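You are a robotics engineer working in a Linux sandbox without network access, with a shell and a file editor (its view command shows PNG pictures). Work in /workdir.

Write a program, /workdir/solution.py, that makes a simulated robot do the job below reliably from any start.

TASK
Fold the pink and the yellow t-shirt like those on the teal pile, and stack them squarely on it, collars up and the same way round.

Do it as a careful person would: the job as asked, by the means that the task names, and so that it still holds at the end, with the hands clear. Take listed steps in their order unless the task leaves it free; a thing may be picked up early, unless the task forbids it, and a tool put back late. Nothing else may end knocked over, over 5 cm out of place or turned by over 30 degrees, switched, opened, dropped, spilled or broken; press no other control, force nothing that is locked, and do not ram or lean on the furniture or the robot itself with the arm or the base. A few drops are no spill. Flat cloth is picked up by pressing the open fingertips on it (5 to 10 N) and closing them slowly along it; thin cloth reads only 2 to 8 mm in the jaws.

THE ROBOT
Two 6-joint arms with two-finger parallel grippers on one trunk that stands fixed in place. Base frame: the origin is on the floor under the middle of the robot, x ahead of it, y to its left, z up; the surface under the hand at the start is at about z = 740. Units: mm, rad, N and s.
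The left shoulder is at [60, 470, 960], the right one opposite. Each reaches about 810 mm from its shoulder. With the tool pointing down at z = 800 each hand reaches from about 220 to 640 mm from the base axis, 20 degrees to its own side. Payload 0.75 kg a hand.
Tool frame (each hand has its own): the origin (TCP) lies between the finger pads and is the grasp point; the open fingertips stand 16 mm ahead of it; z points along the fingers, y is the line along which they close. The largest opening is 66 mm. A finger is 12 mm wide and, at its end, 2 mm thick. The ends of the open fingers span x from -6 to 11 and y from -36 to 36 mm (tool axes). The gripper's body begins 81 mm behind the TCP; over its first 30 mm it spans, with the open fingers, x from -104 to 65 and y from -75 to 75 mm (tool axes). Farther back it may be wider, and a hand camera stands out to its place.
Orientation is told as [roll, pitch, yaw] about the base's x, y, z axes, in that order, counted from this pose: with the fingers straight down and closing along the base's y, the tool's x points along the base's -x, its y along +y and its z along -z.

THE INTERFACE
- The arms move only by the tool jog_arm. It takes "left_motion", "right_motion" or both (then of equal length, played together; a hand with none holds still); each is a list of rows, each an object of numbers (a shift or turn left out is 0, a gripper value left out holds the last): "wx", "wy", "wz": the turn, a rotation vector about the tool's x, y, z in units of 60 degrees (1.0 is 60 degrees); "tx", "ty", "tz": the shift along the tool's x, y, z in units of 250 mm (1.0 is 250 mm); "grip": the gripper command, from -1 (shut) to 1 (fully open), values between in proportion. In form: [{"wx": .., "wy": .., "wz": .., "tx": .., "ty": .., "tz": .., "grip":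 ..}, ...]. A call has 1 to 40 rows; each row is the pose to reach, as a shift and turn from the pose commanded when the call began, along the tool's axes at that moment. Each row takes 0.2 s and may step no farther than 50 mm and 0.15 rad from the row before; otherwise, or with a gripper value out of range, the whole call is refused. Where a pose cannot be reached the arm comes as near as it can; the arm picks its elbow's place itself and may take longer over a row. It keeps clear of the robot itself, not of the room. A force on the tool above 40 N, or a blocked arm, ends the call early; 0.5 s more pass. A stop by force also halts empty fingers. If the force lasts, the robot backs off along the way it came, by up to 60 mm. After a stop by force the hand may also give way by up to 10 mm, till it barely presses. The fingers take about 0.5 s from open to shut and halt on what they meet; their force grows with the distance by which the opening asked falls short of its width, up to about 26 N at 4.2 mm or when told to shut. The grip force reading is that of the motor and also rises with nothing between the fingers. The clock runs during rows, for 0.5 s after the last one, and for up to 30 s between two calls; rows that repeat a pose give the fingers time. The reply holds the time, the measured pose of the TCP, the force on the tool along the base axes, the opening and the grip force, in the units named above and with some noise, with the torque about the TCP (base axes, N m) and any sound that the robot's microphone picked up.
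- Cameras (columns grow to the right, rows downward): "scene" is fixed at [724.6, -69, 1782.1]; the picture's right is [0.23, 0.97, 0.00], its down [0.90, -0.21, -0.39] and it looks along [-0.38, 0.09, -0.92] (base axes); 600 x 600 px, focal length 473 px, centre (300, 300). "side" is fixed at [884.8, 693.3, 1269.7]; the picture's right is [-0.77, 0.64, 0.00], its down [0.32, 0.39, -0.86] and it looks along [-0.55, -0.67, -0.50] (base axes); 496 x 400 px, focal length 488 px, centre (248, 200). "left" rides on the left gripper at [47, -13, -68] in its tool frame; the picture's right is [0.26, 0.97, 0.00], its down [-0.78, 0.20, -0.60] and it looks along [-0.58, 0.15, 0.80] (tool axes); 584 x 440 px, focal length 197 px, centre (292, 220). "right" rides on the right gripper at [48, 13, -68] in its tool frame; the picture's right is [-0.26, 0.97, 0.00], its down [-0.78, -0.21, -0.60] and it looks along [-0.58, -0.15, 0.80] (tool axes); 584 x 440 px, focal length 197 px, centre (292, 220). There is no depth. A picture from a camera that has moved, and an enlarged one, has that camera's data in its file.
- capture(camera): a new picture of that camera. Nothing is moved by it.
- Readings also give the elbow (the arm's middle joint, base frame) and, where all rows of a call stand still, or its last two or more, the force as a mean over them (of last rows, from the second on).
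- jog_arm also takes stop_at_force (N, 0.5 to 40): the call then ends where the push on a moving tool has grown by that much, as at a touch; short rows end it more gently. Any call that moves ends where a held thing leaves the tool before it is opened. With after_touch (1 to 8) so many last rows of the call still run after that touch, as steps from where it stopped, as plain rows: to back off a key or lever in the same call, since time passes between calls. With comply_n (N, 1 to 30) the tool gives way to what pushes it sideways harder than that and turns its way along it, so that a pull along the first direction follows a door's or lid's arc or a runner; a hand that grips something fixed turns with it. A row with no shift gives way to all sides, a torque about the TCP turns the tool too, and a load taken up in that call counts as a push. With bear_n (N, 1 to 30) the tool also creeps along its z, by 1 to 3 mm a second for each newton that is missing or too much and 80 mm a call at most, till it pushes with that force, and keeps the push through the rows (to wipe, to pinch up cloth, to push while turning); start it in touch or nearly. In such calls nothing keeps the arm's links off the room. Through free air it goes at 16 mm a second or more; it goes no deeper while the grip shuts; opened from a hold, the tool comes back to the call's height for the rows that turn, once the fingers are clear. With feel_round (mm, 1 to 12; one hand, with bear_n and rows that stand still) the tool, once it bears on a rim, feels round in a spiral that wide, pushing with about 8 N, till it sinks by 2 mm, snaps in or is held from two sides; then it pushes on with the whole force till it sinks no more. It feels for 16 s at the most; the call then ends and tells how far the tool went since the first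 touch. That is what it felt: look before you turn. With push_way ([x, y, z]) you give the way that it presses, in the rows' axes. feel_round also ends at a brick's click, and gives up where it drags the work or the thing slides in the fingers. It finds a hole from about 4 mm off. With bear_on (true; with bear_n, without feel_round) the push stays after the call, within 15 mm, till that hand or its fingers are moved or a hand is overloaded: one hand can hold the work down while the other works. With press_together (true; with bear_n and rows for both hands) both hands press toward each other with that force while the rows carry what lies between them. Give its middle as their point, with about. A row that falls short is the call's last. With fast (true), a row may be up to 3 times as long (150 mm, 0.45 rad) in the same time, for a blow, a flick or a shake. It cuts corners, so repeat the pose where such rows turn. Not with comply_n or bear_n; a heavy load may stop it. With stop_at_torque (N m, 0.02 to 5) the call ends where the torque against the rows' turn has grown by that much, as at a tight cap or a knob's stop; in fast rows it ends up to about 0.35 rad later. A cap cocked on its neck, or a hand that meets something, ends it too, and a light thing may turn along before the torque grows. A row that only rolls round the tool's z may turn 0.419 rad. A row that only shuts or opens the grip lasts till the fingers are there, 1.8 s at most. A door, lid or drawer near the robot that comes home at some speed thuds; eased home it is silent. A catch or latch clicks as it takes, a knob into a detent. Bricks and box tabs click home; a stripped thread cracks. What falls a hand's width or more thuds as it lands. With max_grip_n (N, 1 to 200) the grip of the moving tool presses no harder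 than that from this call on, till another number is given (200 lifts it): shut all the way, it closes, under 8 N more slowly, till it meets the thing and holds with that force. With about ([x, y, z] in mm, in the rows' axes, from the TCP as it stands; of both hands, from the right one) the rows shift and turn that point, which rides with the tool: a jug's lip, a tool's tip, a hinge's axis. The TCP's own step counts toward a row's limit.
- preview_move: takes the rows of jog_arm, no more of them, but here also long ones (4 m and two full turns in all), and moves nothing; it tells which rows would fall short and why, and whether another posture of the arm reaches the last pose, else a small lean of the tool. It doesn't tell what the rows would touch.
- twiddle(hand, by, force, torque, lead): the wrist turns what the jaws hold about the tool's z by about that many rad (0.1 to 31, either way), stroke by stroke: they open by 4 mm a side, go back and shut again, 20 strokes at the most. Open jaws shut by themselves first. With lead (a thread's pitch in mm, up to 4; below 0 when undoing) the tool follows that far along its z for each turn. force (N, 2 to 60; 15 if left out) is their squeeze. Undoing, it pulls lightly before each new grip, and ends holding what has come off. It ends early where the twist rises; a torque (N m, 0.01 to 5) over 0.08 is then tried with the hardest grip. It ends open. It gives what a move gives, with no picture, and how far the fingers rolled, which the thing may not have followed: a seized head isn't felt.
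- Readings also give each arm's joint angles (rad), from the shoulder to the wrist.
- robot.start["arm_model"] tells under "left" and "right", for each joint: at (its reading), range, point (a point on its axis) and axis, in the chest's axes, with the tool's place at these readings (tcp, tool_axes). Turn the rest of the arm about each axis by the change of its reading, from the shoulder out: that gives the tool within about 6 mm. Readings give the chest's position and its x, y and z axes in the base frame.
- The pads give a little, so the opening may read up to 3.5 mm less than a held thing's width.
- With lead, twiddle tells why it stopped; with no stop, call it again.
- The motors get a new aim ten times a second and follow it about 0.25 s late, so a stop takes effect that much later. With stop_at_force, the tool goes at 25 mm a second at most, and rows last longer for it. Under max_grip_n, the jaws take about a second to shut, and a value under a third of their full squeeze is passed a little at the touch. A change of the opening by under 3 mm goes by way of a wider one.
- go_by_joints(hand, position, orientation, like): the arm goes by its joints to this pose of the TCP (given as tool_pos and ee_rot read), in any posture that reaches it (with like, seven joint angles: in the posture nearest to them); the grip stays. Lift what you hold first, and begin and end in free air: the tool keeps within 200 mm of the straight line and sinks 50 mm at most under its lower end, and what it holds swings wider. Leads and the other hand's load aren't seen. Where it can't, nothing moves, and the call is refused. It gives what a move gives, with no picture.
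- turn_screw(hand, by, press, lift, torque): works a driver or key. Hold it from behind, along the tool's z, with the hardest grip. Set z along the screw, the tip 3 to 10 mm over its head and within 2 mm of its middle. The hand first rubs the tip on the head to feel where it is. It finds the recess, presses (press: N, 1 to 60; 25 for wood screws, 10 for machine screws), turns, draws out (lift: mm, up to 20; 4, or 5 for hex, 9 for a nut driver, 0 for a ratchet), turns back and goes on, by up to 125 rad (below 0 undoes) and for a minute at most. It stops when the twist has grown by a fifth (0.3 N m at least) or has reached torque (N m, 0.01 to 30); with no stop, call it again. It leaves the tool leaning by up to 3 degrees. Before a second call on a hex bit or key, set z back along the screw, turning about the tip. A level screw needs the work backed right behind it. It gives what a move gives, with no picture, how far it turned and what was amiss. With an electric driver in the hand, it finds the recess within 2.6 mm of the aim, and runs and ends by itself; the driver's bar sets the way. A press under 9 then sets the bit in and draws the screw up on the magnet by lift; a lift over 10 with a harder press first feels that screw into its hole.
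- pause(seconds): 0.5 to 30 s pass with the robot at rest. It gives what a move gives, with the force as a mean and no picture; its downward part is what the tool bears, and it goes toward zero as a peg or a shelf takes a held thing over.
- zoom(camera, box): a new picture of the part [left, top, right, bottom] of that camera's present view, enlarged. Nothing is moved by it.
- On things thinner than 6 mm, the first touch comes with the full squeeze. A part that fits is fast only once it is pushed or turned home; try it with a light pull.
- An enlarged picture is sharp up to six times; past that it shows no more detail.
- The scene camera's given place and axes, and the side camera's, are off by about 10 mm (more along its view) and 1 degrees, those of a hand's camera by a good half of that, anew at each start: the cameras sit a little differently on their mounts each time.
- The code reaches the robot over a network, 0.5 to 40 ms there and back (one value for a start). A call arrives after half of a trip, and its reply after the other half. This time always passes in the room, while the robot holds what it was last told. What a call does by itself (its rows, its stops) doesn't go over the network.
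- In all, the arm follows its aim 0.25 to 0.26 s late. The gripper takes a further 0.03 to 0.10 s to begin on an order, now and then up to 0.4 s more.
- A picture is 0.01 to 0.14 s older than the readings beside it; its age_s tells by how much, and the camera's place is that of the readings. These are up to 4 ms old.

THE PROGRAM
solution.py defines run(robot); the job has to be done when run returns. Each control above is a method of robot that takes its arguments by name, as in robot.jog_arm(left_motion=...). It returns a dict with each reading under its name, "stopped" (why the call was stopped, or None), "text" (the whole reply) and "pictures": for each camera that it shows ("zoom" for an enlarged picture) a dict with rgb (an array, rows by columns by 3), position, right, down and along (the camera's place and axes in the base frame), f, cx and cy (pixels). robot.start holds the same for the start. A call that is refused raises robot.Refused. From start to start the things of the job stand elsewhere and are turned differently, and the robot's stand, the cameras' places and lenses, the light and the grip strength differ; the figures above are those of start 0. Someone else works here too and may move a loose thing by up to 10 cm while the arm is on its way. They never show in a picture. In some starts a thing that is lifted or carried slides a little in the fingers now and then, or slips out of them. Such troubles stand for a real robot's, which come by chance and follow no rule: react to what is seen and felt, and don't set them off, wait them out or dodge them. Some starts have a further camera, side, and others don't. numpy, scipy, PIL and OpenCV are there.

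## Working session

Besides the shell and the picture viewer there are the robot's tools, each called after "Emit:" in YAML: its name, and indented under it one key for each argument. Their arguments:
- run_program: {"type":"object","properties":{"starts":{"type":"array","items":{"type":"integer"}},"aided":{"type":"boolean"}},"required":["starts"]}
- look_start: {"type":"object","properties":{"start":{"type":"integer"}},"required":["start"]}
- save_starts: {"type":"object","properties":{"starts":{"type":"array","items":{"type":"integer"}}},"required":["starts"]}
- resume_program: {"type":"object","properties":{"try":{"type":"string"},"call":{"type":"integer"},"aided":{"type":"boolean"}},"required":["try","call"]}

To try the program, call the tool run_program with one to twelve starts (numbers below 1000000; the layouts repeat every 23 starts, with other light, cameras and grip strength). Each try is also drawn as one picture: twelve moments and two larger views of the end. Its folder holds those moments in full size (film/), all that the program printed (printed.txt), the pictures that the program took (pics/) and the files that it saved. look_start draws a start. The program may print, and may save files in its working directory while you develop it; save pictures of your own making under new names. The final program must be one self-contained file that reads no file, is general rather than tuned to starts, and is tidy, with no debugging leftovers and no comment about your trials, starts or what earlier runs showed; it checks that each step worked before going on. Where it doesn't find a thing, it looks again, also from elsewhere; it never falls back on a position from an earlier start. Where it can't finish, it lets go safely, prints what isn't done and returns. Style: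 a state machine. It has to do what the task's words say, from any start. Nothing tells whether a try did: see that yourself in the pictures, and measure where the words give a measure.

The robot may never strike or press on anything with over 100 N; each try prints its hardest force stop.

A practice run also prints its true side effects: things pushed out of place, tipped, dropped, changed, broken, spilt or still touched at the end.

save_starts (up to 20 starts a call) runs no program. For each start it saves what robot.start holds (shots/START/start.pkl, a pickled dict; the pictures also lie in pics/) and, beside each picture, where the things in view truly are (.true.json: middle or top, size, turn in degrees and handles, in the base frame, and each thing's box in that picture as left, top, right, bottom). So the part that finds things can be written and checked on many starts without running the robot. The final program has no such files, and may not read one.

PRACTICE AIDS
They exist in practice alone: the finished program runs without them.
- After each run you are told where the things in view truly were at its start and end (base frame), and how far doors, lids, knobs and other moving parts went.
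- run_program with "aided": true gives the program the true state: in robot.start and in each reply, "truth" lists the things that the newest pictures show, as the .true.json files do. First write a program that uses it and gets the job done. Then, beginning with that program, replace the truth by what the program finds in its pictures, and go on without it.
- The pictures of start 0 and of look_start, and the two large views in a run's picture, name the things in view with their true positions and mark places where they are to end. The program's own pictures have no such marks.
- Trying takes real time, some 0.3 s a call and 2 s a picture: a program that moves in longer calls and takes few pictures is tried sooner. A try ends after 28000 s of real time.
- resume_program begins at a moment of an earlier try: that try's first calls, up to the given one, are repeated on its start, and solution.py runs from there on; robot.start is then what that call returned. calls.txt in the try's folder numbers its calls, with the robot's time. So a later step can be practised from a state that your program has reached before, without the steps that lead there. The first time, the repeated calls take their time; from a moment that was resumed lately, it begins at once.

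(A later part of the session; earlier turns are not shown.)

```bash
cd /workdir; sed -n 308,630p src/c_job.py
```

```text
            lack = goal - start - (arms.measured(hand).tip[:2] - began)
            if norm(lack) > 6:
                lead += np.clip(lack, -most, most)
                press(goal + lead)
        end = arms.measured(hand).tip[:2]
        arms.leave(above(end, 20, rows=2), above(end, 120), parked(hand))

    def slide_heap(self, hand, patch, way):
        """Slide a crumpled shirt by this way."""
        start = np.maximum(patch.middle - vec(0, 30 * SIDE[hand]), (min(330, patch.middle[0] + 45), -np.inf))
        self.slide(hand, patch, start, start + way, 16, 0, 5)

    def slide_in(self, patch, y):
        """Slide a folded shirt to this y, with the hand on whose side it lies."""
        hand = LEFT if patch.middle[1] > 0 else RIGHT
        self.slide(hand, patch, patch.middle, vec(self.ready_place[0], y), 4, -20 * SIDE[hand])

    def shove(self, patch, spots, pivot, way, turn):
        """Press the shut fingertips on two spots of the cloth, shift it by way and turn it about the pivot."""
        def tips(k):
            frame = Frame(pivot + k * (way + 10 * unit(way)), 1.07 * k * turn)
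            return {h: at(h, frame.point(*spots[h] - pivot), -8, -70 * SIDE[h], 38).shifted(z=-lag[h]) for h in HANDS}

        arms, lag = self.arms, dict.fromkeys(HANDS, 0.)
        arms.move(Leg(raised(tips(0), 100), SHUT, step=110), Leg(raised(tips(0), 55)))
        lag = {h: np.clip(arms.lag(h)[2], 0, 12) for h in HANDS}
        self.eyes.require_unmoved(patch)
        arms.leave(Leg(tips(0), rows=3), *(Leg(tips(k), step=30) for k in np.linspace(0, 1, 7)[1:]),
                   Leg(raised(tips(1), 100)), aside(*HANDS))

    def slide_pile(self, goal, tolerance):
        """Slide the pile until it lies at the goal."""
        def in_reach(xy):
            return xy - max(0, overreach(RIGHT, xy) + 8) * toward(radial(RIGHT, xy))

        for _ in range(5):
            self.pile = self.see_pile()
            start = end = self.pile.origin
            if self.home is None:
                self.home = start
            if norm(goal - start) < tolerance:
                return
            if norm(in_reach(goal) - in_reach(start)) < 70:
                end = goal
            elif overreach(RIGHT, start) > 15:
                end = in_reach(start) - 10 * toward(radial(RIGHT, start))
            else:
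                end = in_reach(start + (1.04 if len(self.layers) == 1 else 1) * (goal - start))
            offset = max(in_reach(start) - start, in_reach(end) - end, key=norm)
            before = self.eyes.patch(self.eyes.whole, self.layers[-1].colour, self.top - 3)
            self.slide(RIGHT, before, start + offset, end + offset, self.top - 4 * len(self.layers), 20,
                       15 if len(self.layers) > 1 else 10)
        raise Mishap('the pile does not slide into place')

    # ------------------------------------------------------------ getting ready

    def survey(self):
        """Find the table's edge, the shirts and a free place between them."""
        self.arms.move(parked(*HANDS))
        self.edge = self.eyes.table_edge()
        self.near = max(self.edge, NEAREST_X + 15)
        spans = {shirt: self.see(shirt.colour).outline[:, 1] for shirt in self.shirts}
        left, right = self.shirts = sorted(spans, key=lambda shirt: -spans[shirt].mean())
        left.hand, right.hand = HANDS
        self.free = vec(max(self.edge + 80, 410), np.clip((spans[left].min() + spans[right].max()) / 2, -50, 50))
        return self.calibrate

    def feel_table(self, poses):
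        """Lower the shut fingers step by step until the table holds them; gives each hand's reading there."""
        arms, touches = self.arms, {}
        arms.move(Leg(raised(poses, 70), SHUT, step=110), Leg(raised(poses, 22), rows=2))
        for height in range(15, -42, -7):
            before = {h: arms.measured(h).tip[2] for h in poses if h not in touches}
            if before:
                arms.move(Leg({h: poses[h].shifted(z=height) for h in before}))
                touches.update({h: arms.read(h) for h in before
                                if before[h] - arms.measured(h).tip[2] < 2.5 and arms.support(h) > 5})
        arms.move(Leg(raised(poses, 70)))
        return touches.items()

    def calibrate(self):
        """Show the fingertips to the camera and touch the table, to learn the errors of the joints and the camera."""
        arms, eyes, (x, y) = self.arms, self.eyes, self.free
        sightings, touches = [], []
        for roll, places in ((-90, [(620, 320, 45), (x + 70, 215, 5)]),
                             (90, [(x + 40, 300, -90), (690, 110, -55), (x + 20, 75, -95)])):
            arms.move(aside(*HANDS))
            for out, across, heading in places:
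                arms.move(Leg({h: at(h, (out, across * SIDE[h]), 170, heading * SIDE[h], 80, roll * SIDE[h])
                               for h in HANDS}, SHUT, step=110), rest(1))
                picture = eyes.zoom((out, 0), 2.5 * across + 330)
                sightings += [(h, arms.read(h), picture, eyes.fingertip(picture, arms.read(h))) for h in HANDS]
        sightings = [sighting for sighting in sightings if sighting[3] is not None]
        arms.move(Leg({h: at(h, (x, y + 130 * SIDE[h]), 200) for h in HANDS}, step=110))
        for out, across, heading, tilt in ((0, 110, -45, -10), (0, 70, -90, 45), (60, 80, -40, 40), (50, 110, 5, 30)):
            touches += self.feel_table({h: at(h, (x + out, y + across * SIDE[h]), 0, heading * SIDE[h], tilt)
                                        for h in HANDS})
        arms.move(aside(*HANDS), parked(*HANDS))
        offsets, eyes.error = fit_errors(sightings, touches)
        arms.set_offsets(offsets)
        self.edge = eyes.table_edge()
        self.near = max(self.edge, NEAREST_X + 15)
        return self.make_room

    def make_room(self):
        """Slide the waiting shirt outward, off the part of the table that folding needs."""
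        waiting = self.shirts[1]
        patch, side = self.see(waiting.colour, 15), SIDE[waiting.hand]
        lack = np.interp(self.near, [300, 440], [320, 390]) - (side * patch.outline[:, 1]).min()
        if lack > 20:
            self.slide_heap(waiting.hand, patch, vec(0, side * lack))
        return self.plan

    # ------------------------------------------------------------ shaking out

    def pick(self):
        """Pinch the tip of cloth that sticks out most, after sliding the shirt if that tip is out of reach."""
        shirt = self.shirt
        shirt.visits = Counter(pick=shirt.visits['pick'] + 1, flip=shirt.visits['flip'])
        if shirt.visits['pick'] > MAX_PICKS or self.arms.reply['t'] > PATIENCE:
            return self.give_up
        patch = self.see(height=8)
        tip = farthest(patch.outline, patch.middle)
        if shirt.visits['pick'] == 1 and not len(self.within_reach(shirt.hand, tip[None], 0)):
            self.slide_heap(shirt.hand, patch, vec(max(self.edge + 120, 375), 250 * SIDE[shirt.hand]) - patch.middle)
            return self.pick
        for hand in shirt.hand, OTHER[shirt.hand]:
            outline = self.within_reach(hand, patch.edges, 0)
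            if len(outline):
                self.pinch(patch, {hand: (patch.inside(farthest(outline, patch.middle), 14),)}, .4)
                return self.trail
        self.arms.move(parked(*HANDS))
        raise Mishap('no part of the shirt is seen in reach')

    def take_far_end(self, hand):
        """Hang the shirt from this hand, trail it on the table and pinch its far end with the other."""
        arms, other, side = self.arms, OTHER[hand], SIDE[hand]
        x, y = np.clip(self.edge + 130, 370, 545), -110 * side
        way, height = (np.interp(x, [450, 545], [570, 530]), 35) if hand == self.shirt.hand else (470, 100)
        self.lift_hands([hand])
        arms.move(Leg({hand: at(hand, (x - 30, y + 250 * side), 530)}, step=90), Leg({hand: at(hand, (x, y), 525)}),
                  rest(4), Leg({hand: at(hand, (x, y + 70 * side), 445)}, step=50),
                  Leg({hand: at(hand, (max(x, self.edge + 130), y + way * side), height, -45 * side, 20)}, step=60))
        arms.require_hold(hand)
        patch = self.see(height=8)
        outline = self.within_reach(other, patch.edges, 15)
        if not len(outline):
            raise Mishap('the trailing end is out of reach')
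        self.pinch(patch, {other: (farthest(outline, arms.aim[hand].tip[:2]),)}, .15)

    def trail(self):
        """Get a second hold on the shirt, as far as may be from the first."""
        shirt, held = self.shirt, self.arms.holding()
        shirt.visits['trail'] += 1
        if not held or shirt.visits['trail'] > MAX_RETRIES:
            raise Mishap('no good hold was found')
        self.take_far_end(held[0])
        shirt.keeper, shirt.at_hem, shirt.shift = OTHER[held[0]], None, 0.
        return self.stretch

    def pull_free(self):
        """Hold the shirt with one hand and pull the snagged one out of it, turned now this way and now that."""
        def apart(span, **leg):
            postures = {hand: posture, other: (-60 * SIDE[other], 70)}
            return Leg({h: at(h, (self.near / 2 + 350, SIDE[h] * span / 2), 360, *postures[h]) for h in HANDS}, **leg)

        def grip(opening):
            arms.move(Leg({hand: arms.aim[hand].shifted(z=1)}, opening))

        arms, hand, other = self.arms, self.arms.snagged, OTHER[self.arms.snagged]
        grip(SHUT)
        if arms.holding() == [hand]:
            self.take_far_end(hand)
        slack = min(400, max(240, arms.span() - 20))
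        for posture in (0, 0, 90), (0, 0, -90), (0, 0, 0), (-60 * SIDE[hand], 70):
            if len(arms.holding()) < 2:
                break
            arms.move(Leg(raised(arms.aim, 60)), apart(slack))
            grip(OPEN)
            for asked in np.arange(slack + 40, 720, 40):
                arms.move(apart(asked, step=30))
                if asked - arms.span() > 85:
                    break
            arms.move(apart(slack))
            grip(SHUT)
        arms.require_empty(hand)
        arms.snagged = None
        self.put_down()
        return self.pull_free if arms.snagged else self.begin_anew

    def stretch(self):
        """Draw the hands apart until the cloth is taut, to learn how far apart they hold it."""
        arms, shirt = self.arms, self.shirt
        asked, lift = min(335 if shirt.at_hem else 300, max(240, arms.span() + 40)), [Leg(raised(arms.aim, 90))]
        while True:
            arms.move(*lift, Leg({h: at(h, (self.near / 2 + 350, SIDE[h] * asked / 2), 360, -30 * SIDE[h], 50)
                                  for h in HANDS}, rows=2, step=80), rest(1))
            if len(arms.holding()) == 1:
                return self.trail
            arms.require_hold(*HANDS)
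            shirt.span = arms.span()
            if asked - shirt.span > 30 or asked > 520:
                shirt.visits['lay'] = 0
                return self.spread
            asked, lift = shirt.span + 66, []

    def next_hold(self, patch):
        """Which hand shifts to which point, which is at the hem if they then hold a side, and where to lay it next."""
        def nearer_hand(point):
            return min(HANDS, key=lambda h: norm(point - aim[h].tip[:2]) - 40 * (h == shirt.keeper))

        shirt, aim, hem, sleeve = self.shirt, self.arms.aim, patch.far_hem(), patch.far_sleeve()
        if hem:
            hand = OTHER[shirt.hand]
            lack = 95 - crossing(aim[hand].tip[0] + 240)
            return hand, hem.point(427, 155 * SIDE[hand]), None, -SIDE[hand] * np.clip(lack, 0, 150)
        if sleeve:
            hand = LEFT if sleeve.axes[:, 1].sum() < 0 else RIGHT
            return hand, sleeve.point(55, 148), OTHER[hand], 0.
        corner, outline = patch.far_corner(), patch.edges if len(patch.edges) else patch.outline
        if corner is not None and shirt.span > 440:
            return nearer_hand(corner), corner, nearer_hand(corner), 0.
        tip = outline[outline[:, 0].argmax()]
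        return nearer_hand(tip) if shirt.span > 470 else OTHER[shirt.keeper], tip, None, 0.

    def spread(self):
        """Lay the shirt out and shift one hand, until it lies open with a side seam toward the robot."""
        arms, shirt = self.arms, self.shirt
        shirt.visits.update(['spread', 'lay'])
        if shirt.visits['spread'] > MAX_SPREADS:
            raise Mishap('no side of the shirt was found')
        hang = np.interp(shirt.span, [380, 440], [450, 365])
        if shirt.at_hem:
            hang = 385 if shirt.visits['turn'] else 410
        self.lay({h: vec(self.laying_x, shirt.shift + SIDE[h] * max(110, shirt.span / 2 - 11)) for h in HANDS},
                 hang, 12)
        patch = self.see()
        frame, fits = patch.far_side(shirt.at_hem)
        if fits[0] > .8 and fits[1] > .6 and abs(wrap(frame.angle - 90, 180)) < 22:
            shirt.at_hem = hem_hand(frame)
        if shirt.at_hem and self.area_of(patch) > 72000:
            self.turn_back_overhang()
            arms.release(*HANDS)
            return self.turn_over
        hand, point, at_hem, shift = self.next_hold(patch)
        point = patch.inside(point, 14)
        lack = 25 - crossing(point[0]) - SIDE[hand] * point[1]
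        nearer = np.clip(shirt.shift + SIDE[hand] * .8 * lack, -170, 170)
        if overreach(hand, point) > 12 and shirt.visits['lay'] < 3 and abs(nearer - shirt.shift) > 20:
            shirt.shift = nearer
            arms.move(Leg(raised(arms.aim, 90)))
            return self.spread
        self.turn_back_overhang()
        arms.let_go(hand)
        if overreach(hand, point) > 25 or norm(point - arms.aim[OTHER[hand]].tip[:2]) < 190:
            return self.trail
        self.pinch(patch, {hand: (point,)})
        shirt.keeper, shirt.at_hem, shirt.shift = hand, at_hem, shift
        return self.stretch

    # ------------------------------------------------------------ folding

    def turn_over(self):
        """Take the shirt by its far side, to turn it until it lies flat and face up, and then once more."""
        shirt, patch = self.shirt, self.see()
        shirt.visits['turn'] += 1
        if self.area_of(patch) < 65000 or shirt.visits['turn'] > MAX_TURNS:
            return self.plan
        (frame, fits), sleeve = patch.far_side(shirt.at_hem), patch.far_sleeve()
        face_up = patch.print_share(frame, (75, 215), (-25, 60)) > .02
        ready = face_up and min(fits) > .75 and self.area_of(patch) > 100000
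        if ready:
            shoulder = frame.point(np.clip(patch.extent(frame, 0, 90)[0], 12, 65) + 14, 86)
        elif fits[0] > .8 and fits[1] > .6:
            shoulder = frame.point(50, 132)
        elif sleeve and hem_hand(sleeve) == shirt.at_hem:
            frame, shoulder = sleeve, sleeve.point(50, 132)
        else:
            frame = Frame(patch.middle, 90 * SIDE[shirt.at_hem], -SIDE[shirt.at_hem])
            shoulder = patch.corner(frame, (-1, 1), norm(patch.outline - patch.corner(frame, (-1, -1))) < 275)
        shirt.at_hem = hem_hand(frame)
        points = {shirt.at_hem: patch.corner(frame, (1, 1)), OTHER[shirt.at_hem]: shoulder}
        if norm(points[LEFT] - points[RIGHT]) < (250 if shirt.visits['turn'] == 1 else 310):
            return self.plan
        self.pinch_both(patch, {h: (drawn_in(h, points[h]), radial(h, points[h]) / 3) for h in HANDS}, .15)
        shirt.shift = 20 * SIDE[shirt.at_hem]
        return self.first_side if ready else self.stretch

    def first_side(self):
        """Lay the shirt face down with the near sleeve on top, and fold the near hem corner in."""
        arms, at_hem = self.arms, self.shirt.at_hem
        x, half = min(self.near + 75, 498), arms.span() / 2 - 5
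        y = SIDE[at_hem] * (min(190, crossing(x - 12) - 8) - half)
        arms.move(Leg(raised(arms.aim, 60)))
        arms.require_hold(*HANDS)
        self.lay({h: vec(x - 57 * (h == at_hem), y + SIDE[h] * half) for h in HANDS}, 340)
        frame, fits = self.see().far_side(at_hem)
        if fits[0] > .6:
            flap = np.clip(-frame.local(arms.measured(at_hem).tip[:2])[1] - 72, 40, 82)
            self.fold_over({at_hem: 2 * flap * frame.axes[1]}, .5)
        arms.release(*HANDS)
        return self.second_side

    def second_side(self):
        """Fold the far side and its sleeve in, so that the shirt is as wide as the pile."""
        arms, shirt, patch = self.arms, self.shirt, self.see()
        frame, fits = patch.far_side(shirt.at_hem)
        folds = vec(*(patch.extent(frame, 1, down)[0] for down in (110, 250, 370)))
        cuff = patch.corner(frame, (0, 1), np.abs(frame.local(patch.outline)[:, 0] - 120) < 55)
        flawed = (frame.local(cuff)[1] < 175 or patch.extent(frame, 1, 70)[0] > -57) and shirt.visits['turn'] < 4
        if min(fits) < .6 or folds.min() < -112 or folds.max() > -52 or np.ptp(folds) > 35 or flawed:
            return self.turn_over
        at_hem = shirt.at_hem = hem_hand(frame)
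        starts = {at_hem: frame.point(np.clip(patch.extent(frame, 0, 138)[1], 390, 445) - 14, 148),
                  OTHER[at_hem]: patch.inside(cuff, 14)}
        self.pinch_both(patch, {h: (drawn_in(h, starts[h]),) for h in HANDS})
        held = {h: frame.local(arms.measured(h).tip[:2])[1] for h in HANDS}
        deeper = 2 * (90 - np.clip(folds.mean() + STRIP_WIDTH, 80, 97))
        ways = {h: np.interp(held[h], [120, 140, 250], [65, 95, 250]) + deeper for h in HANDS}
        self.fold_over({h: -ways[h] * frame.axes[1] for h in HANDS})
        arms.release(*HANDS)
        shirt.collar = frame.angle + 180
        return self.square_up
```

```bash
cd /workdir; cat src/a_motion.py
```

```text
"""Fold the pink and the yellow t-shirt and stack them on the teal pile.

Each shirt is shaken out, laid flat across the table, folded in from both sides
and halved. The pile is then slid to where both hands reach it, the folded
shirts are turned over onto it, and it is slid back to its place.
Lengths are in mm, angles in degrees, and heights count from the table top.
"""
import re
from collections import Counter, namedtuple

import cv2
import numpy as np
from scipy import ndimage
from scipy.optimize import least_squares
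from scipy.spatial.transform import Rotation, Slerp

LEFT, RIGHT = HANDS = ('left', 'right')
SIDE = {LEFT: 1, RIGHT: -1}
OTHER = {LEFT: RIGHT, RIGHT: LEFT}
TABLE_Z = 740.


class Mishap(Exception):
    """A step did not go as planned."""


class Moved(Mishap):
    """Someone else has moved the thing that the hand was going for."""


class Stopped(Mishap):
    """The robot ended a move early; if a force did it, rows are those that had been begun."""

    def __init__(self, reason, rows):
        super().__init__(f'a move ended early: {reason}')
        self.rows = rows


def vec(*values):
    return np.array(values, float)


def norm(v):
    return np.linalg.norm(v, axis=-1)


def unit(v):
    return v / (norm(v) + 1e-9)


def farthest(points, start):
    return points[norm(points - start).argmax()]


def toward(angle):
    return vec(np.cos(np.radians(angle)), np.sin(np.radians(angle)))


def angle_of(v):
    return np.degrees(np.arctan2(v[1], v[0]))


def wrap(angle, period=360):
    return (angle + period / 2) % period - period / 2


# ---------------------------------------------------------------- kinematics

SHOULDER = {LEFT: vec(60, 470, 960), RIGHT: vec(60, -470, 960)}
UPPER_ARM, FOREARM, HAND, FINGERTIP, ELBOW_OFFSET = 305.9, 300., 200., 16., 0.1974
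SWINGS, TILTS = (a.ravel() for a in np.meshgrid(np.arange(-90, 91, 2.), np.arange(-30, 120, 1.)))
LEANS = np.radians(sorted(np.arange(-90, 110, .5), key=abs))


class Pose(namedtuple('Pose', 'tcp axes')):
    def shifted(self, x=0., y=0., z=0.):
        return Pose(self.tcp + vec(x, y, z), self.axes)

    def rolled(self, angle):
        return Pose(self.tcp, self.axes @ Rotation.from_euler('z', -angle, degrees=True).as_matrix())

    @property
    def tip(self):
        return self.tcp + self.axes @ vec(2.5, 0, FINGERTIP)

    @property
    def lowest(self):
        return self.tip[2] - 8.5 * abs(self.axes[2, 0])


def forearm(hand, wrist, slack=0.):
    """Whether the wrist is in reach, the arm's bearing and the forearm's angle from straight up (rad)."""
    w = wrist - SHOULDER[hand]
    radius = np.hypot(w[..., 0], w[..., 1]) + slack
    span, slope = np.hypot(radius, w[..., 2]), np.arctan2(radius, w[..., 2])

    def corner(near, far):
        return np.arccos(np.clip((near ** 2 + span ** 2 - far ** 2) / (2 * near * span), -1, 1))

    in_reach = (span < 597) & (slope - corner(UPPER_ARM, FOREARM) - ELBOW_OFFSET < 1.2)
    return in_reach, np.arctan2(w[..., 1], w[..., 0]), slope + corner(FOREARM, UPPER_ARM)


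def feasible(hand, tcp, fingers, slack=0.):
    """Whether the arm gets there with its wrist neither straight nor bent too far."""
    in_reach, bearing, slope = forearm(hand, tcp - fingers * HAND, slack)
    outward = fingers[..., 0] * np.cos(bearing) + fingers[..., 1] * np.sin(bearing)
    inward = SIDE[hand] * (fingers[..., 0] * np.sin(bearing) - fingers[..., 1] * np.cos(bearing))
    bend = outward * np.cos(slope) - fingers[..., 2] * np.sin(slope)
    ahead = outward * np.sin(slope) + fingers[..., 2] * np.cos(slope)
    return in_reach & (bend + 3 * np.maximum(0, inward - .15) > .17) & (ahead > -.487)


def pointing(heading, tilt):
    heading, tilt = np.broadcast_arrays(np.radians(heading), np.radians(tilt))
    return np.stack([np.sin(tilt) * np.cos(heading), np.sin(tilt) * np.sin(heading), -np.cos(tilt)], -1)


def tool_axes(heading, tilt, roll=0.):
    return Rotation.from_euler('ZYZ', [heading, -tilt, roll], degrees=True).as_matrix() @ np.diag([-1., 1., -1.])


def steepest(height):
    """The tilt at which the gripper's body still clears the table."""
    return np.interp(height, [2, 40, 120], [52, 72, 120])


def reach(height):
    """How far from its shoulder a hand's fingertips get at this height."""
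    fingers = pointing(0, np.arange(30, steepest(height) + 1, 2.))
    radii = np.arange(450, 820, 2.)
    tips = vec(*SHOULDER[LEFT][:2], TABLE_Z + height) + radii[:, None, None] * vec(1, 0, 0)
    return radii[feasible(LEFT, tips - FINGERTIP * fingers, fingers, 6).any(1)].max(initial=450)


def overreach(hand, xy, height=0.):
    return norm(xy - SHOULDER[hand][:2]) - reach(height)


def farthest_x(hand, y, height):
    return SHOULDER[hand][0] + np.sqrt(max(0, reach(height) ** 2 - (y - SHOULDER[hand][1]) ** 2))


def drawn_in(hand, xy):
    """The place on the table, brought toward the robot if the hand does not reach it."""
    return vec(min(xy[0], farthest_x(hand, xy[1], 0) + 8), xy[1])


def crossing(x, height=0.):
    """How far a hand gets past the robot's middle at this x."""
    return np.sqrt(max(0, reach(height) ** 2 - (x - SHOULDER[LEFT][0]) ** 2)) - SHOULDER[LEFT][1]


def radial(hand, xy):
    return angle_of(vec(*xy) - SHOULDER[hand][:2])


def at(hand, xy, height, heading=None, tilt=0., roll=0., gap=0.):
    """The feasible pose nearest to the wish, with the lowest corner of the fingertips at xy and height.

    The fingers lean by tilt toward heading (outward from the shoulder if None); gap is the jaws' opening.
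    """
    xy = vec(*xy)
    xy -= max(0, overreach(hand, xy, height)) * toward(radial(hand, xy))
    headings = (radial(hand, xy) if heading is None else heading) + SWINGS
    tip, fingers = vec(*xy, TABLE_Z + height), pointing(headings, TILTS)
    allowed = feasible(hand, tip - FINGERTIP * fingers, fingers, 3) & (TILTS <= steepest(height) + 1)
    best = np.where(allowed, 2 * SWINGS ** 2 + (TILTS - tilt) ** 2, np.inf).argmin()
    if not allowed[best]:
        raise Mishap(f'the {hand} hand does not reach {tip.round()}')
    if abs(roll) > 165:
        _, bearing, slope = forearm(hand, tip - (HAND + FINGERTIP) * fingers[best])
        hinge = unit(np.cross(pointing(np.degrees(bearing), 180 - np.degrees(slope)), fingers[best]))
        limit = 168 + np.degrees(np.arccos(np.clip(hinge @ tool_axes(headings[best], TILTS[best])[:, 1], -1, 1)))
        roll = np.clip(roll, -limit, limit)
    axes = tool_axes(headings[best], TILTS[best], roll)
    low = np.clip(-4 * axes[2], -1, 1)
    return Pose(tip - axes @ vec(2.5 + 8.5 * low[0], gap / 2 * low[1], FINGERTIP), axes)


def with_joints_turned(hand, pose, turns):
    """The pose that results when the arm's first five joints are turned by these angles."""
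    shoulder, wrist = SHOULDER[hand], pose.tcp - HAND * pose.axes[:, 2]
    bearing, slope = np.degrees(forearm(hand, wrist)[1:])
    along, level = pointing(bearing, 180 - slope), pointing(bearing + 90, 90)
    points = shoulder, shoulder, wrist - FOREARM * along, wrist, wrist
    axes = np.stack([vec(0, 0, 1), level, level, along, unit(np.cross(along, pose.axes[:, 2]))])
    for point, turn in zip(points[::-1], Rotation.from_rotvec(axes * np.radians(turns)[:, None]).as_matrix()[::-1]):
        pose = Pose(point + turn @ (pose.tcp - point), turn @ pose.axes)
    return pose


def leaned(hand, tcp, axes):
    """The axes, leaned outward or inward by as little as makes the pose feasible."""
    if feasible(hand, tcp, axes[:, 2]):
        return axes
    turns = Rotation.from_rotvec(LEANS[:, None] * vec(*toward(radial(hand, tcp[:2]) - 90), 0))
    return turns[int(feasible(hand, tcp, turns.apply(axes[:, 2])).argmax())].as_matrix() @ axes


def reachable(hand, pose):
    """The pose, drawn toward the shoulder until some lean makes it feasible."""
    for _ in range(20):
        if feasible(hand, pose.tcp, leaned(hand, *pose)[:, 2]):
            break
        pose = pose.shifted(*-3 * toward(radial(hand, pose.tcp[:2])))
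    return pose


def against_sag(hand, pose):
    """The pose, raised by as much as the soft arm hangs under its own weight."""
    pivot = SHOULDER[hand] + vec(60, -60 * SIDE[hand], 120)
    turn = Rotation.from_rotvec(-.0155 * vec(SIDE[hand], 1, 0)).as_matrix()
    return Pose(pivot + turn @ (pose.tcp - pivot), turn @ pose.axes)


# -------------------------------------------------------------------- motion

SHUT, AJAR, OPEN = -1., -.3, 1.
HELD_WIDTH, TWO_LAYERS, BOTH_HALVES = .6, 1.5, 5.4
SLOW_STEP = 40.
SHORTFALL = r'(left|right) hand out of reach\D*(\d+)(?:.*?short by ([\d.]+) mm and ([\d.]+) rad)?'
Leg = namedtuple('Leg', 'poses grip step rows', defaults=(None, 70., 1))


def raised(poses, z):
    return {hand: pose.shifted(z=z) for hand, pose in poses.items()}


def pressing(hand, xy, top, share, *posture):
    """The pose at which the soft arm presses with about share times 10 N on a thing this high, without skidding."""
    radius = norm(xy - SHOULDER[hand][:2])
    back, down = (share * np.interp(radius, [330, 520, 700], way) for way in ([4, 6, 15], [4, 10, 19]))
    return at(hand, xy - back * toward(radial(hand, xy)), top - down, *posture)


def rest(rows):
    return Leg({}, rows=rows)


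def aside(*hands):
    """A leg that clears the view of the table's middle."""
    return Leg({h: at(h, (330, 480 * SIDE[h]), 245) for h in hands}, step=120)


def parked(*hands):
    """A leg that clears the view of the whole table."""
    return Leg({h: at(h, (200, 760 * SIDE[h]), 295) for h in hands}, step=120)


def sides(frame, along, half, height, tilt, roll, gap=0., grip=None, step=50.):
    """A leg with the hands pointing at each other from both sides of the frame's first axis."""
    return Leg({h: at(h, frame.point(along, half * side), height, frame.angle - 85 * side, tilt, roll * side, gap)
                for h, side in SIDE.items()}, grip, step)


class Arms:
    def __init__(self, robot):
        self.robot = robot
        self.reply = robot.start
        self.offsets = {h: np.zeros(5) for h in HANDS}      # by how much each joint stands off its reading
        self.sent = {h: self.read(h) for h in HANDS}        # the last commanded poses, as the robot reckons them
        self.aim = dict(self.sent)                          # and as they truly are
        self.adrift = set()                                 # hands whose commanded pose is known only roughly
        self.snagged = None                                 # the hand on whose fingertip cloth is caught

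    def read(self, hand):
        turn = Rotation.from_euler('xyz', self.reply[f'{hand}_ee_rot']).as_matrix()
        return Pose(vec(*self.reply[f'{hand}_tool_pos']), turn @ tool_axes(0, 0))

    def measured(self, hand):
        return with_joints_turned(hand, self.read(hand), self.offsets[hand])

    def set_offsets(self, offsets):
        self.offsets = offsets
        self.aim = {h: with_joints_turned(h, self.sent[h], offsets[h]) for h in HANDS}

    def camera_error(self, hand):
        """By how much the hand's camera is shifted and turned from where it is read."""
        read, true = self.read(hand), self.measured(hand)
        shift = true.tcp - read.tcp + (true.axes - read.axes) @ vec(48, -13 * SIDE[hand], -68)
        return np.r_[shift, np.degrees(Rotation.from_matrix(true.axes @ read.axes.T).as_rotvec())]

    def lag(self, hand):
        return self.measured(hand).tcp - self.aim[hand].tcp

    def height(self, hand):
        return self.aim[hand].tip[2] - TABLE_Z

    def joints(self, hand):
        return self.reply[f'{hand}_joint angles']

    def span(self):
        return norm(self.measured(LEFT).tip - self.measured(RIGHT).tip)

    def support(self, hand):
        return self.reply[f'{hand}_contact_force'][2]

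    def opening(self, hand):
        return self.reply[f'{hand}_gripper_width']

    def holds(self, hand):
        return HELD_WIDTH < self.opening(hand) < 19

    def holding(self):
        return [h for h in HANDS if self.holds(h)]

    def require_hold(self, *hands):
        for hand in hands:
            if not self.holds(hand):
                raise Mishap(f'the {hand} hand has lost the cloth')

    def require_empty(self, *hands):
        if any(map(self.holds, hands)):     # the fingers may still be closing
            self.reply = self.robot.pause(seconds=1)
        for hand in hands:
            if self.holds(hand):
                self.snagged = hand
                raise Mishap(f'cloth is caught on the {hand} hand')

    def rows(self, legs):
        """Cut the legs into rows: each is the number of its leg and a pose for every hand that the legs move."""
        here = {h: self.aim[h] for h in HANDS if any(h in leg.poses for leg in legs)}
        rows, fine = [], np.linspace(0, 1, 31)
        for number, leg in enumerate(legs):
            goal = {**here, **{h: reachable(h, pose) for h, pose in leg.poses.items()}}
            turns, cost = {}, np.full(30, 1e-6)
            for h in here:
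                way = goal[h].tcp - here[h].tcp
                plain = Slerp([0, 1], Rotation.from_matrix([here[h].axes, goal[h].axes]))(fine).as_matrix()
                turns[h] = Rotation.from_matrix(
                    [plain[0]] + [leaned(h, here[h].tcp + k * way, a) for k, a in zip(fine[1:], plain[1:])])
                turning = (turns[h][1:] * turns[h][:-1].inv()).magnitude() / (.35 if leg.step > 90 else .28)
                cost = np.maximum(cost, np.maximum(norm(way) / 30 / leg.step, turning))
            total = np.r_[0, np.cumsum(cost)]
            count = int(max(leg.rows, np.ceil(total[-1])))
            shares = np.interp(np.linspace(0, total[-1], count + 1)[1:], total, fine)
            axes = {h: Slerp(fine, turns[h])(shares).as_matrix() for h in here}
            rows += [(number, {h: Pose(here[h].tcp + k * (goal[h].tcp - here[h].tcp), axes[h][i]) for h in here})
                     for i, k in enumerate(shares)]
            here = rows[-1][1]
        return rows

    def uncorrected(self, hand, pose):
        return with_joints_turned(hand, pose, -self.offsets[hand])

    def encode(self, hand, pose, leg):
        (origin, axes), pose = self.sent[hand], self.uncorrected(hand, pose)
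        shift = axes.T @ (pose.tcp - origin) / 250
        turn = Rotation.from_matrix(axes.T @ pose.axes).as_rotvec() / (np.pi / 3)
        row = dict(zip(('tx', 'ty', 'tz', 'wx', 'wy', 'wz'), map(float, (*shift, *turn))))
        return {**row, 'grip': float(leg.grip)} if hand in leg.poses and leg.grip is not None else row

    def go_by_joints(self, hand, pose, like):
        """Bring a hand to this pose by its joints, which also fixes its commanded pose."""
        sent = self.uncorrected(hand, pose)
        tcp, axes = against_sag(hand, sent)
        turn = Rotation.from_matrix(axes @ tool_axes(0, 0).T).as_euler('xyz')
        try:
            self.reply = self.robot.go_by_joints(hand=hand, position=tcp.tolist(), orientation=turn.tolist(),
                                                 like=[float(angle) for angle in like])
        except self.robot.Refused:
            return
        self.aim[hand], self.sent[hand] = pose, sent
        self.adrift.discard(hand)
        if self.reply['stopped']:
            self.lose_track(*HANDS)

    def lose_track(self, *hands):
        self.adrift.update(hands)
        for hand in hands:
            self.aim[hand], self.sent[hand] = self.measured(hand), self.read(hand)

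    def play(self, legs, rows):
        """Send the rows; gives how many of them were done, which is fewer if one lay a little out of reach."""
        motions = {f'{h}_motion': [self.encode(h, poses[h], legs[number]) for number, poses in rows]
                   for h in rows[0][1]}
        try:
            self.reply = self.robot.jog_arm(fast=True, **motions)
        except self.robot.Refused as refusal:
            raise Mishap(f'a move was refused: {refusal}') from refusal
        stopped = self.reply['stopped']
        if stopped:
            self.lose_track(*HANDS)
            row = re.search(r'row (\d+).*force', stopped)
            raise Stopped(stopped, rows[:int(row[1])] if row else [])
        short = re.findall(SHORTFALL, self.reply['text'])
        done = min([len(rows), *(int(row) for _, row, _, _ in short)])
        for hand, pose in rows[done - 1][1].items():
            self.aim[hand], self.sent[hand] = pose, self.uncorrected(hand, pose)
        self.lose_track(*(hand for hand, *_ in short))
        if any(not mm or float(mm) > 22 or float(rad) > .3 for _, _, mm, rad in short):
            raise Mishap('a pose is out of reach')
        return done

    def move(self, *legs):
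        """Play the legs. Speed alone can trip the force limit, so a fast leg that is stopped goes on slowly."""
        for hand in [h for h in HANDS if h in self.adrift and not self.holds(h) and self.height(h) > 150]:
            self.go_by_joints(hand, self.aim[hand], self.joints(hand))
        rows = self.rows(legs)
        try:
            while rows:
                done = self.play(legs, rows[:40])
                fell_short, rows = done < len(rows[:40]), rows[done:]
                if fell_short:
                    number, poses = rows[0]
                    rows[:1] = [(number, bridge) for _, bridge in self.rows([Leg(poses, step=legs[number].step)])]
        except Stopped as stop:
            begun = [number for number, _ in stop.rows if legs[number].poses]
            if not begun or legs[begun[-1]].step <= SLOW_STEP:
                raise
            self.move(*(leg._replace(step=min(leg.step, SLOW_STEP)) for leg in legs[begun[-1]:]))

    def unwind(self):
        """Open, lift and roll back each hand that is rolled over."""
        wound = [h for h in HANDS if abs(self.joints(h)[4] + self.joints(h)[6]) > 2.4 or abs(self.joints(h)[4]) > 2.4]
        if wound:
            try:
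                self.move(*(Leg({h: self.aim[h].shifted(y=out * SIDE[h], z=up) for h in wound}, 0., SLOW_STEP, 3)
                            for out, up in ((0, 3), (60, 100))))
            finally:
                for h in wound:
                    self.go_by_joints(h, aside(h).poses[h], (0, 0, 0, 1.7, 0, 1.4, 0))

    def let_go(self, *hands):
        """Open the hands and lift them; cloth that is still found between the fingers is shaken off."""
        poses = {h: self.aim[h] for h in hands}
        loosen = [Leg(raised(poses, 1), AJAR), Leg(raised(poses, 20), AJAR, rows=2), Leg(raised(poses, 45), .2)]
        for _ in range(3):
            self.move(*loosen, Leg(raised(poses, 100)), Leg(raised(poses, 101), SHUT))
            poses = {h: pose for h, pose in poses.items() if self.holds(h)}
            if not poses:
                return
            loosen = [Leg({h: pose.shifted(*shift) for h, pose in poses.items()}, OPEN, step=140)
                      for shift in [(0, 0, 100), (40, 0, 30), (-20, 30, 110), (0, -40, 30), (0, 0, 110), (0, 0, 20)]]
        self.require_empty(*poses)

    def leave(self, *legs):
        """Play the legs, and shut the hands on the last one to tell whether cloth has come along."""
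        self.move(*legs[:-1], legs[-1]._replace(grip=SHUT))
        self.require_empty(*legs[-1].poses)

    def release(self, *hands):
        self.let_go(*hands)
        self.move(aside(*hands))
```

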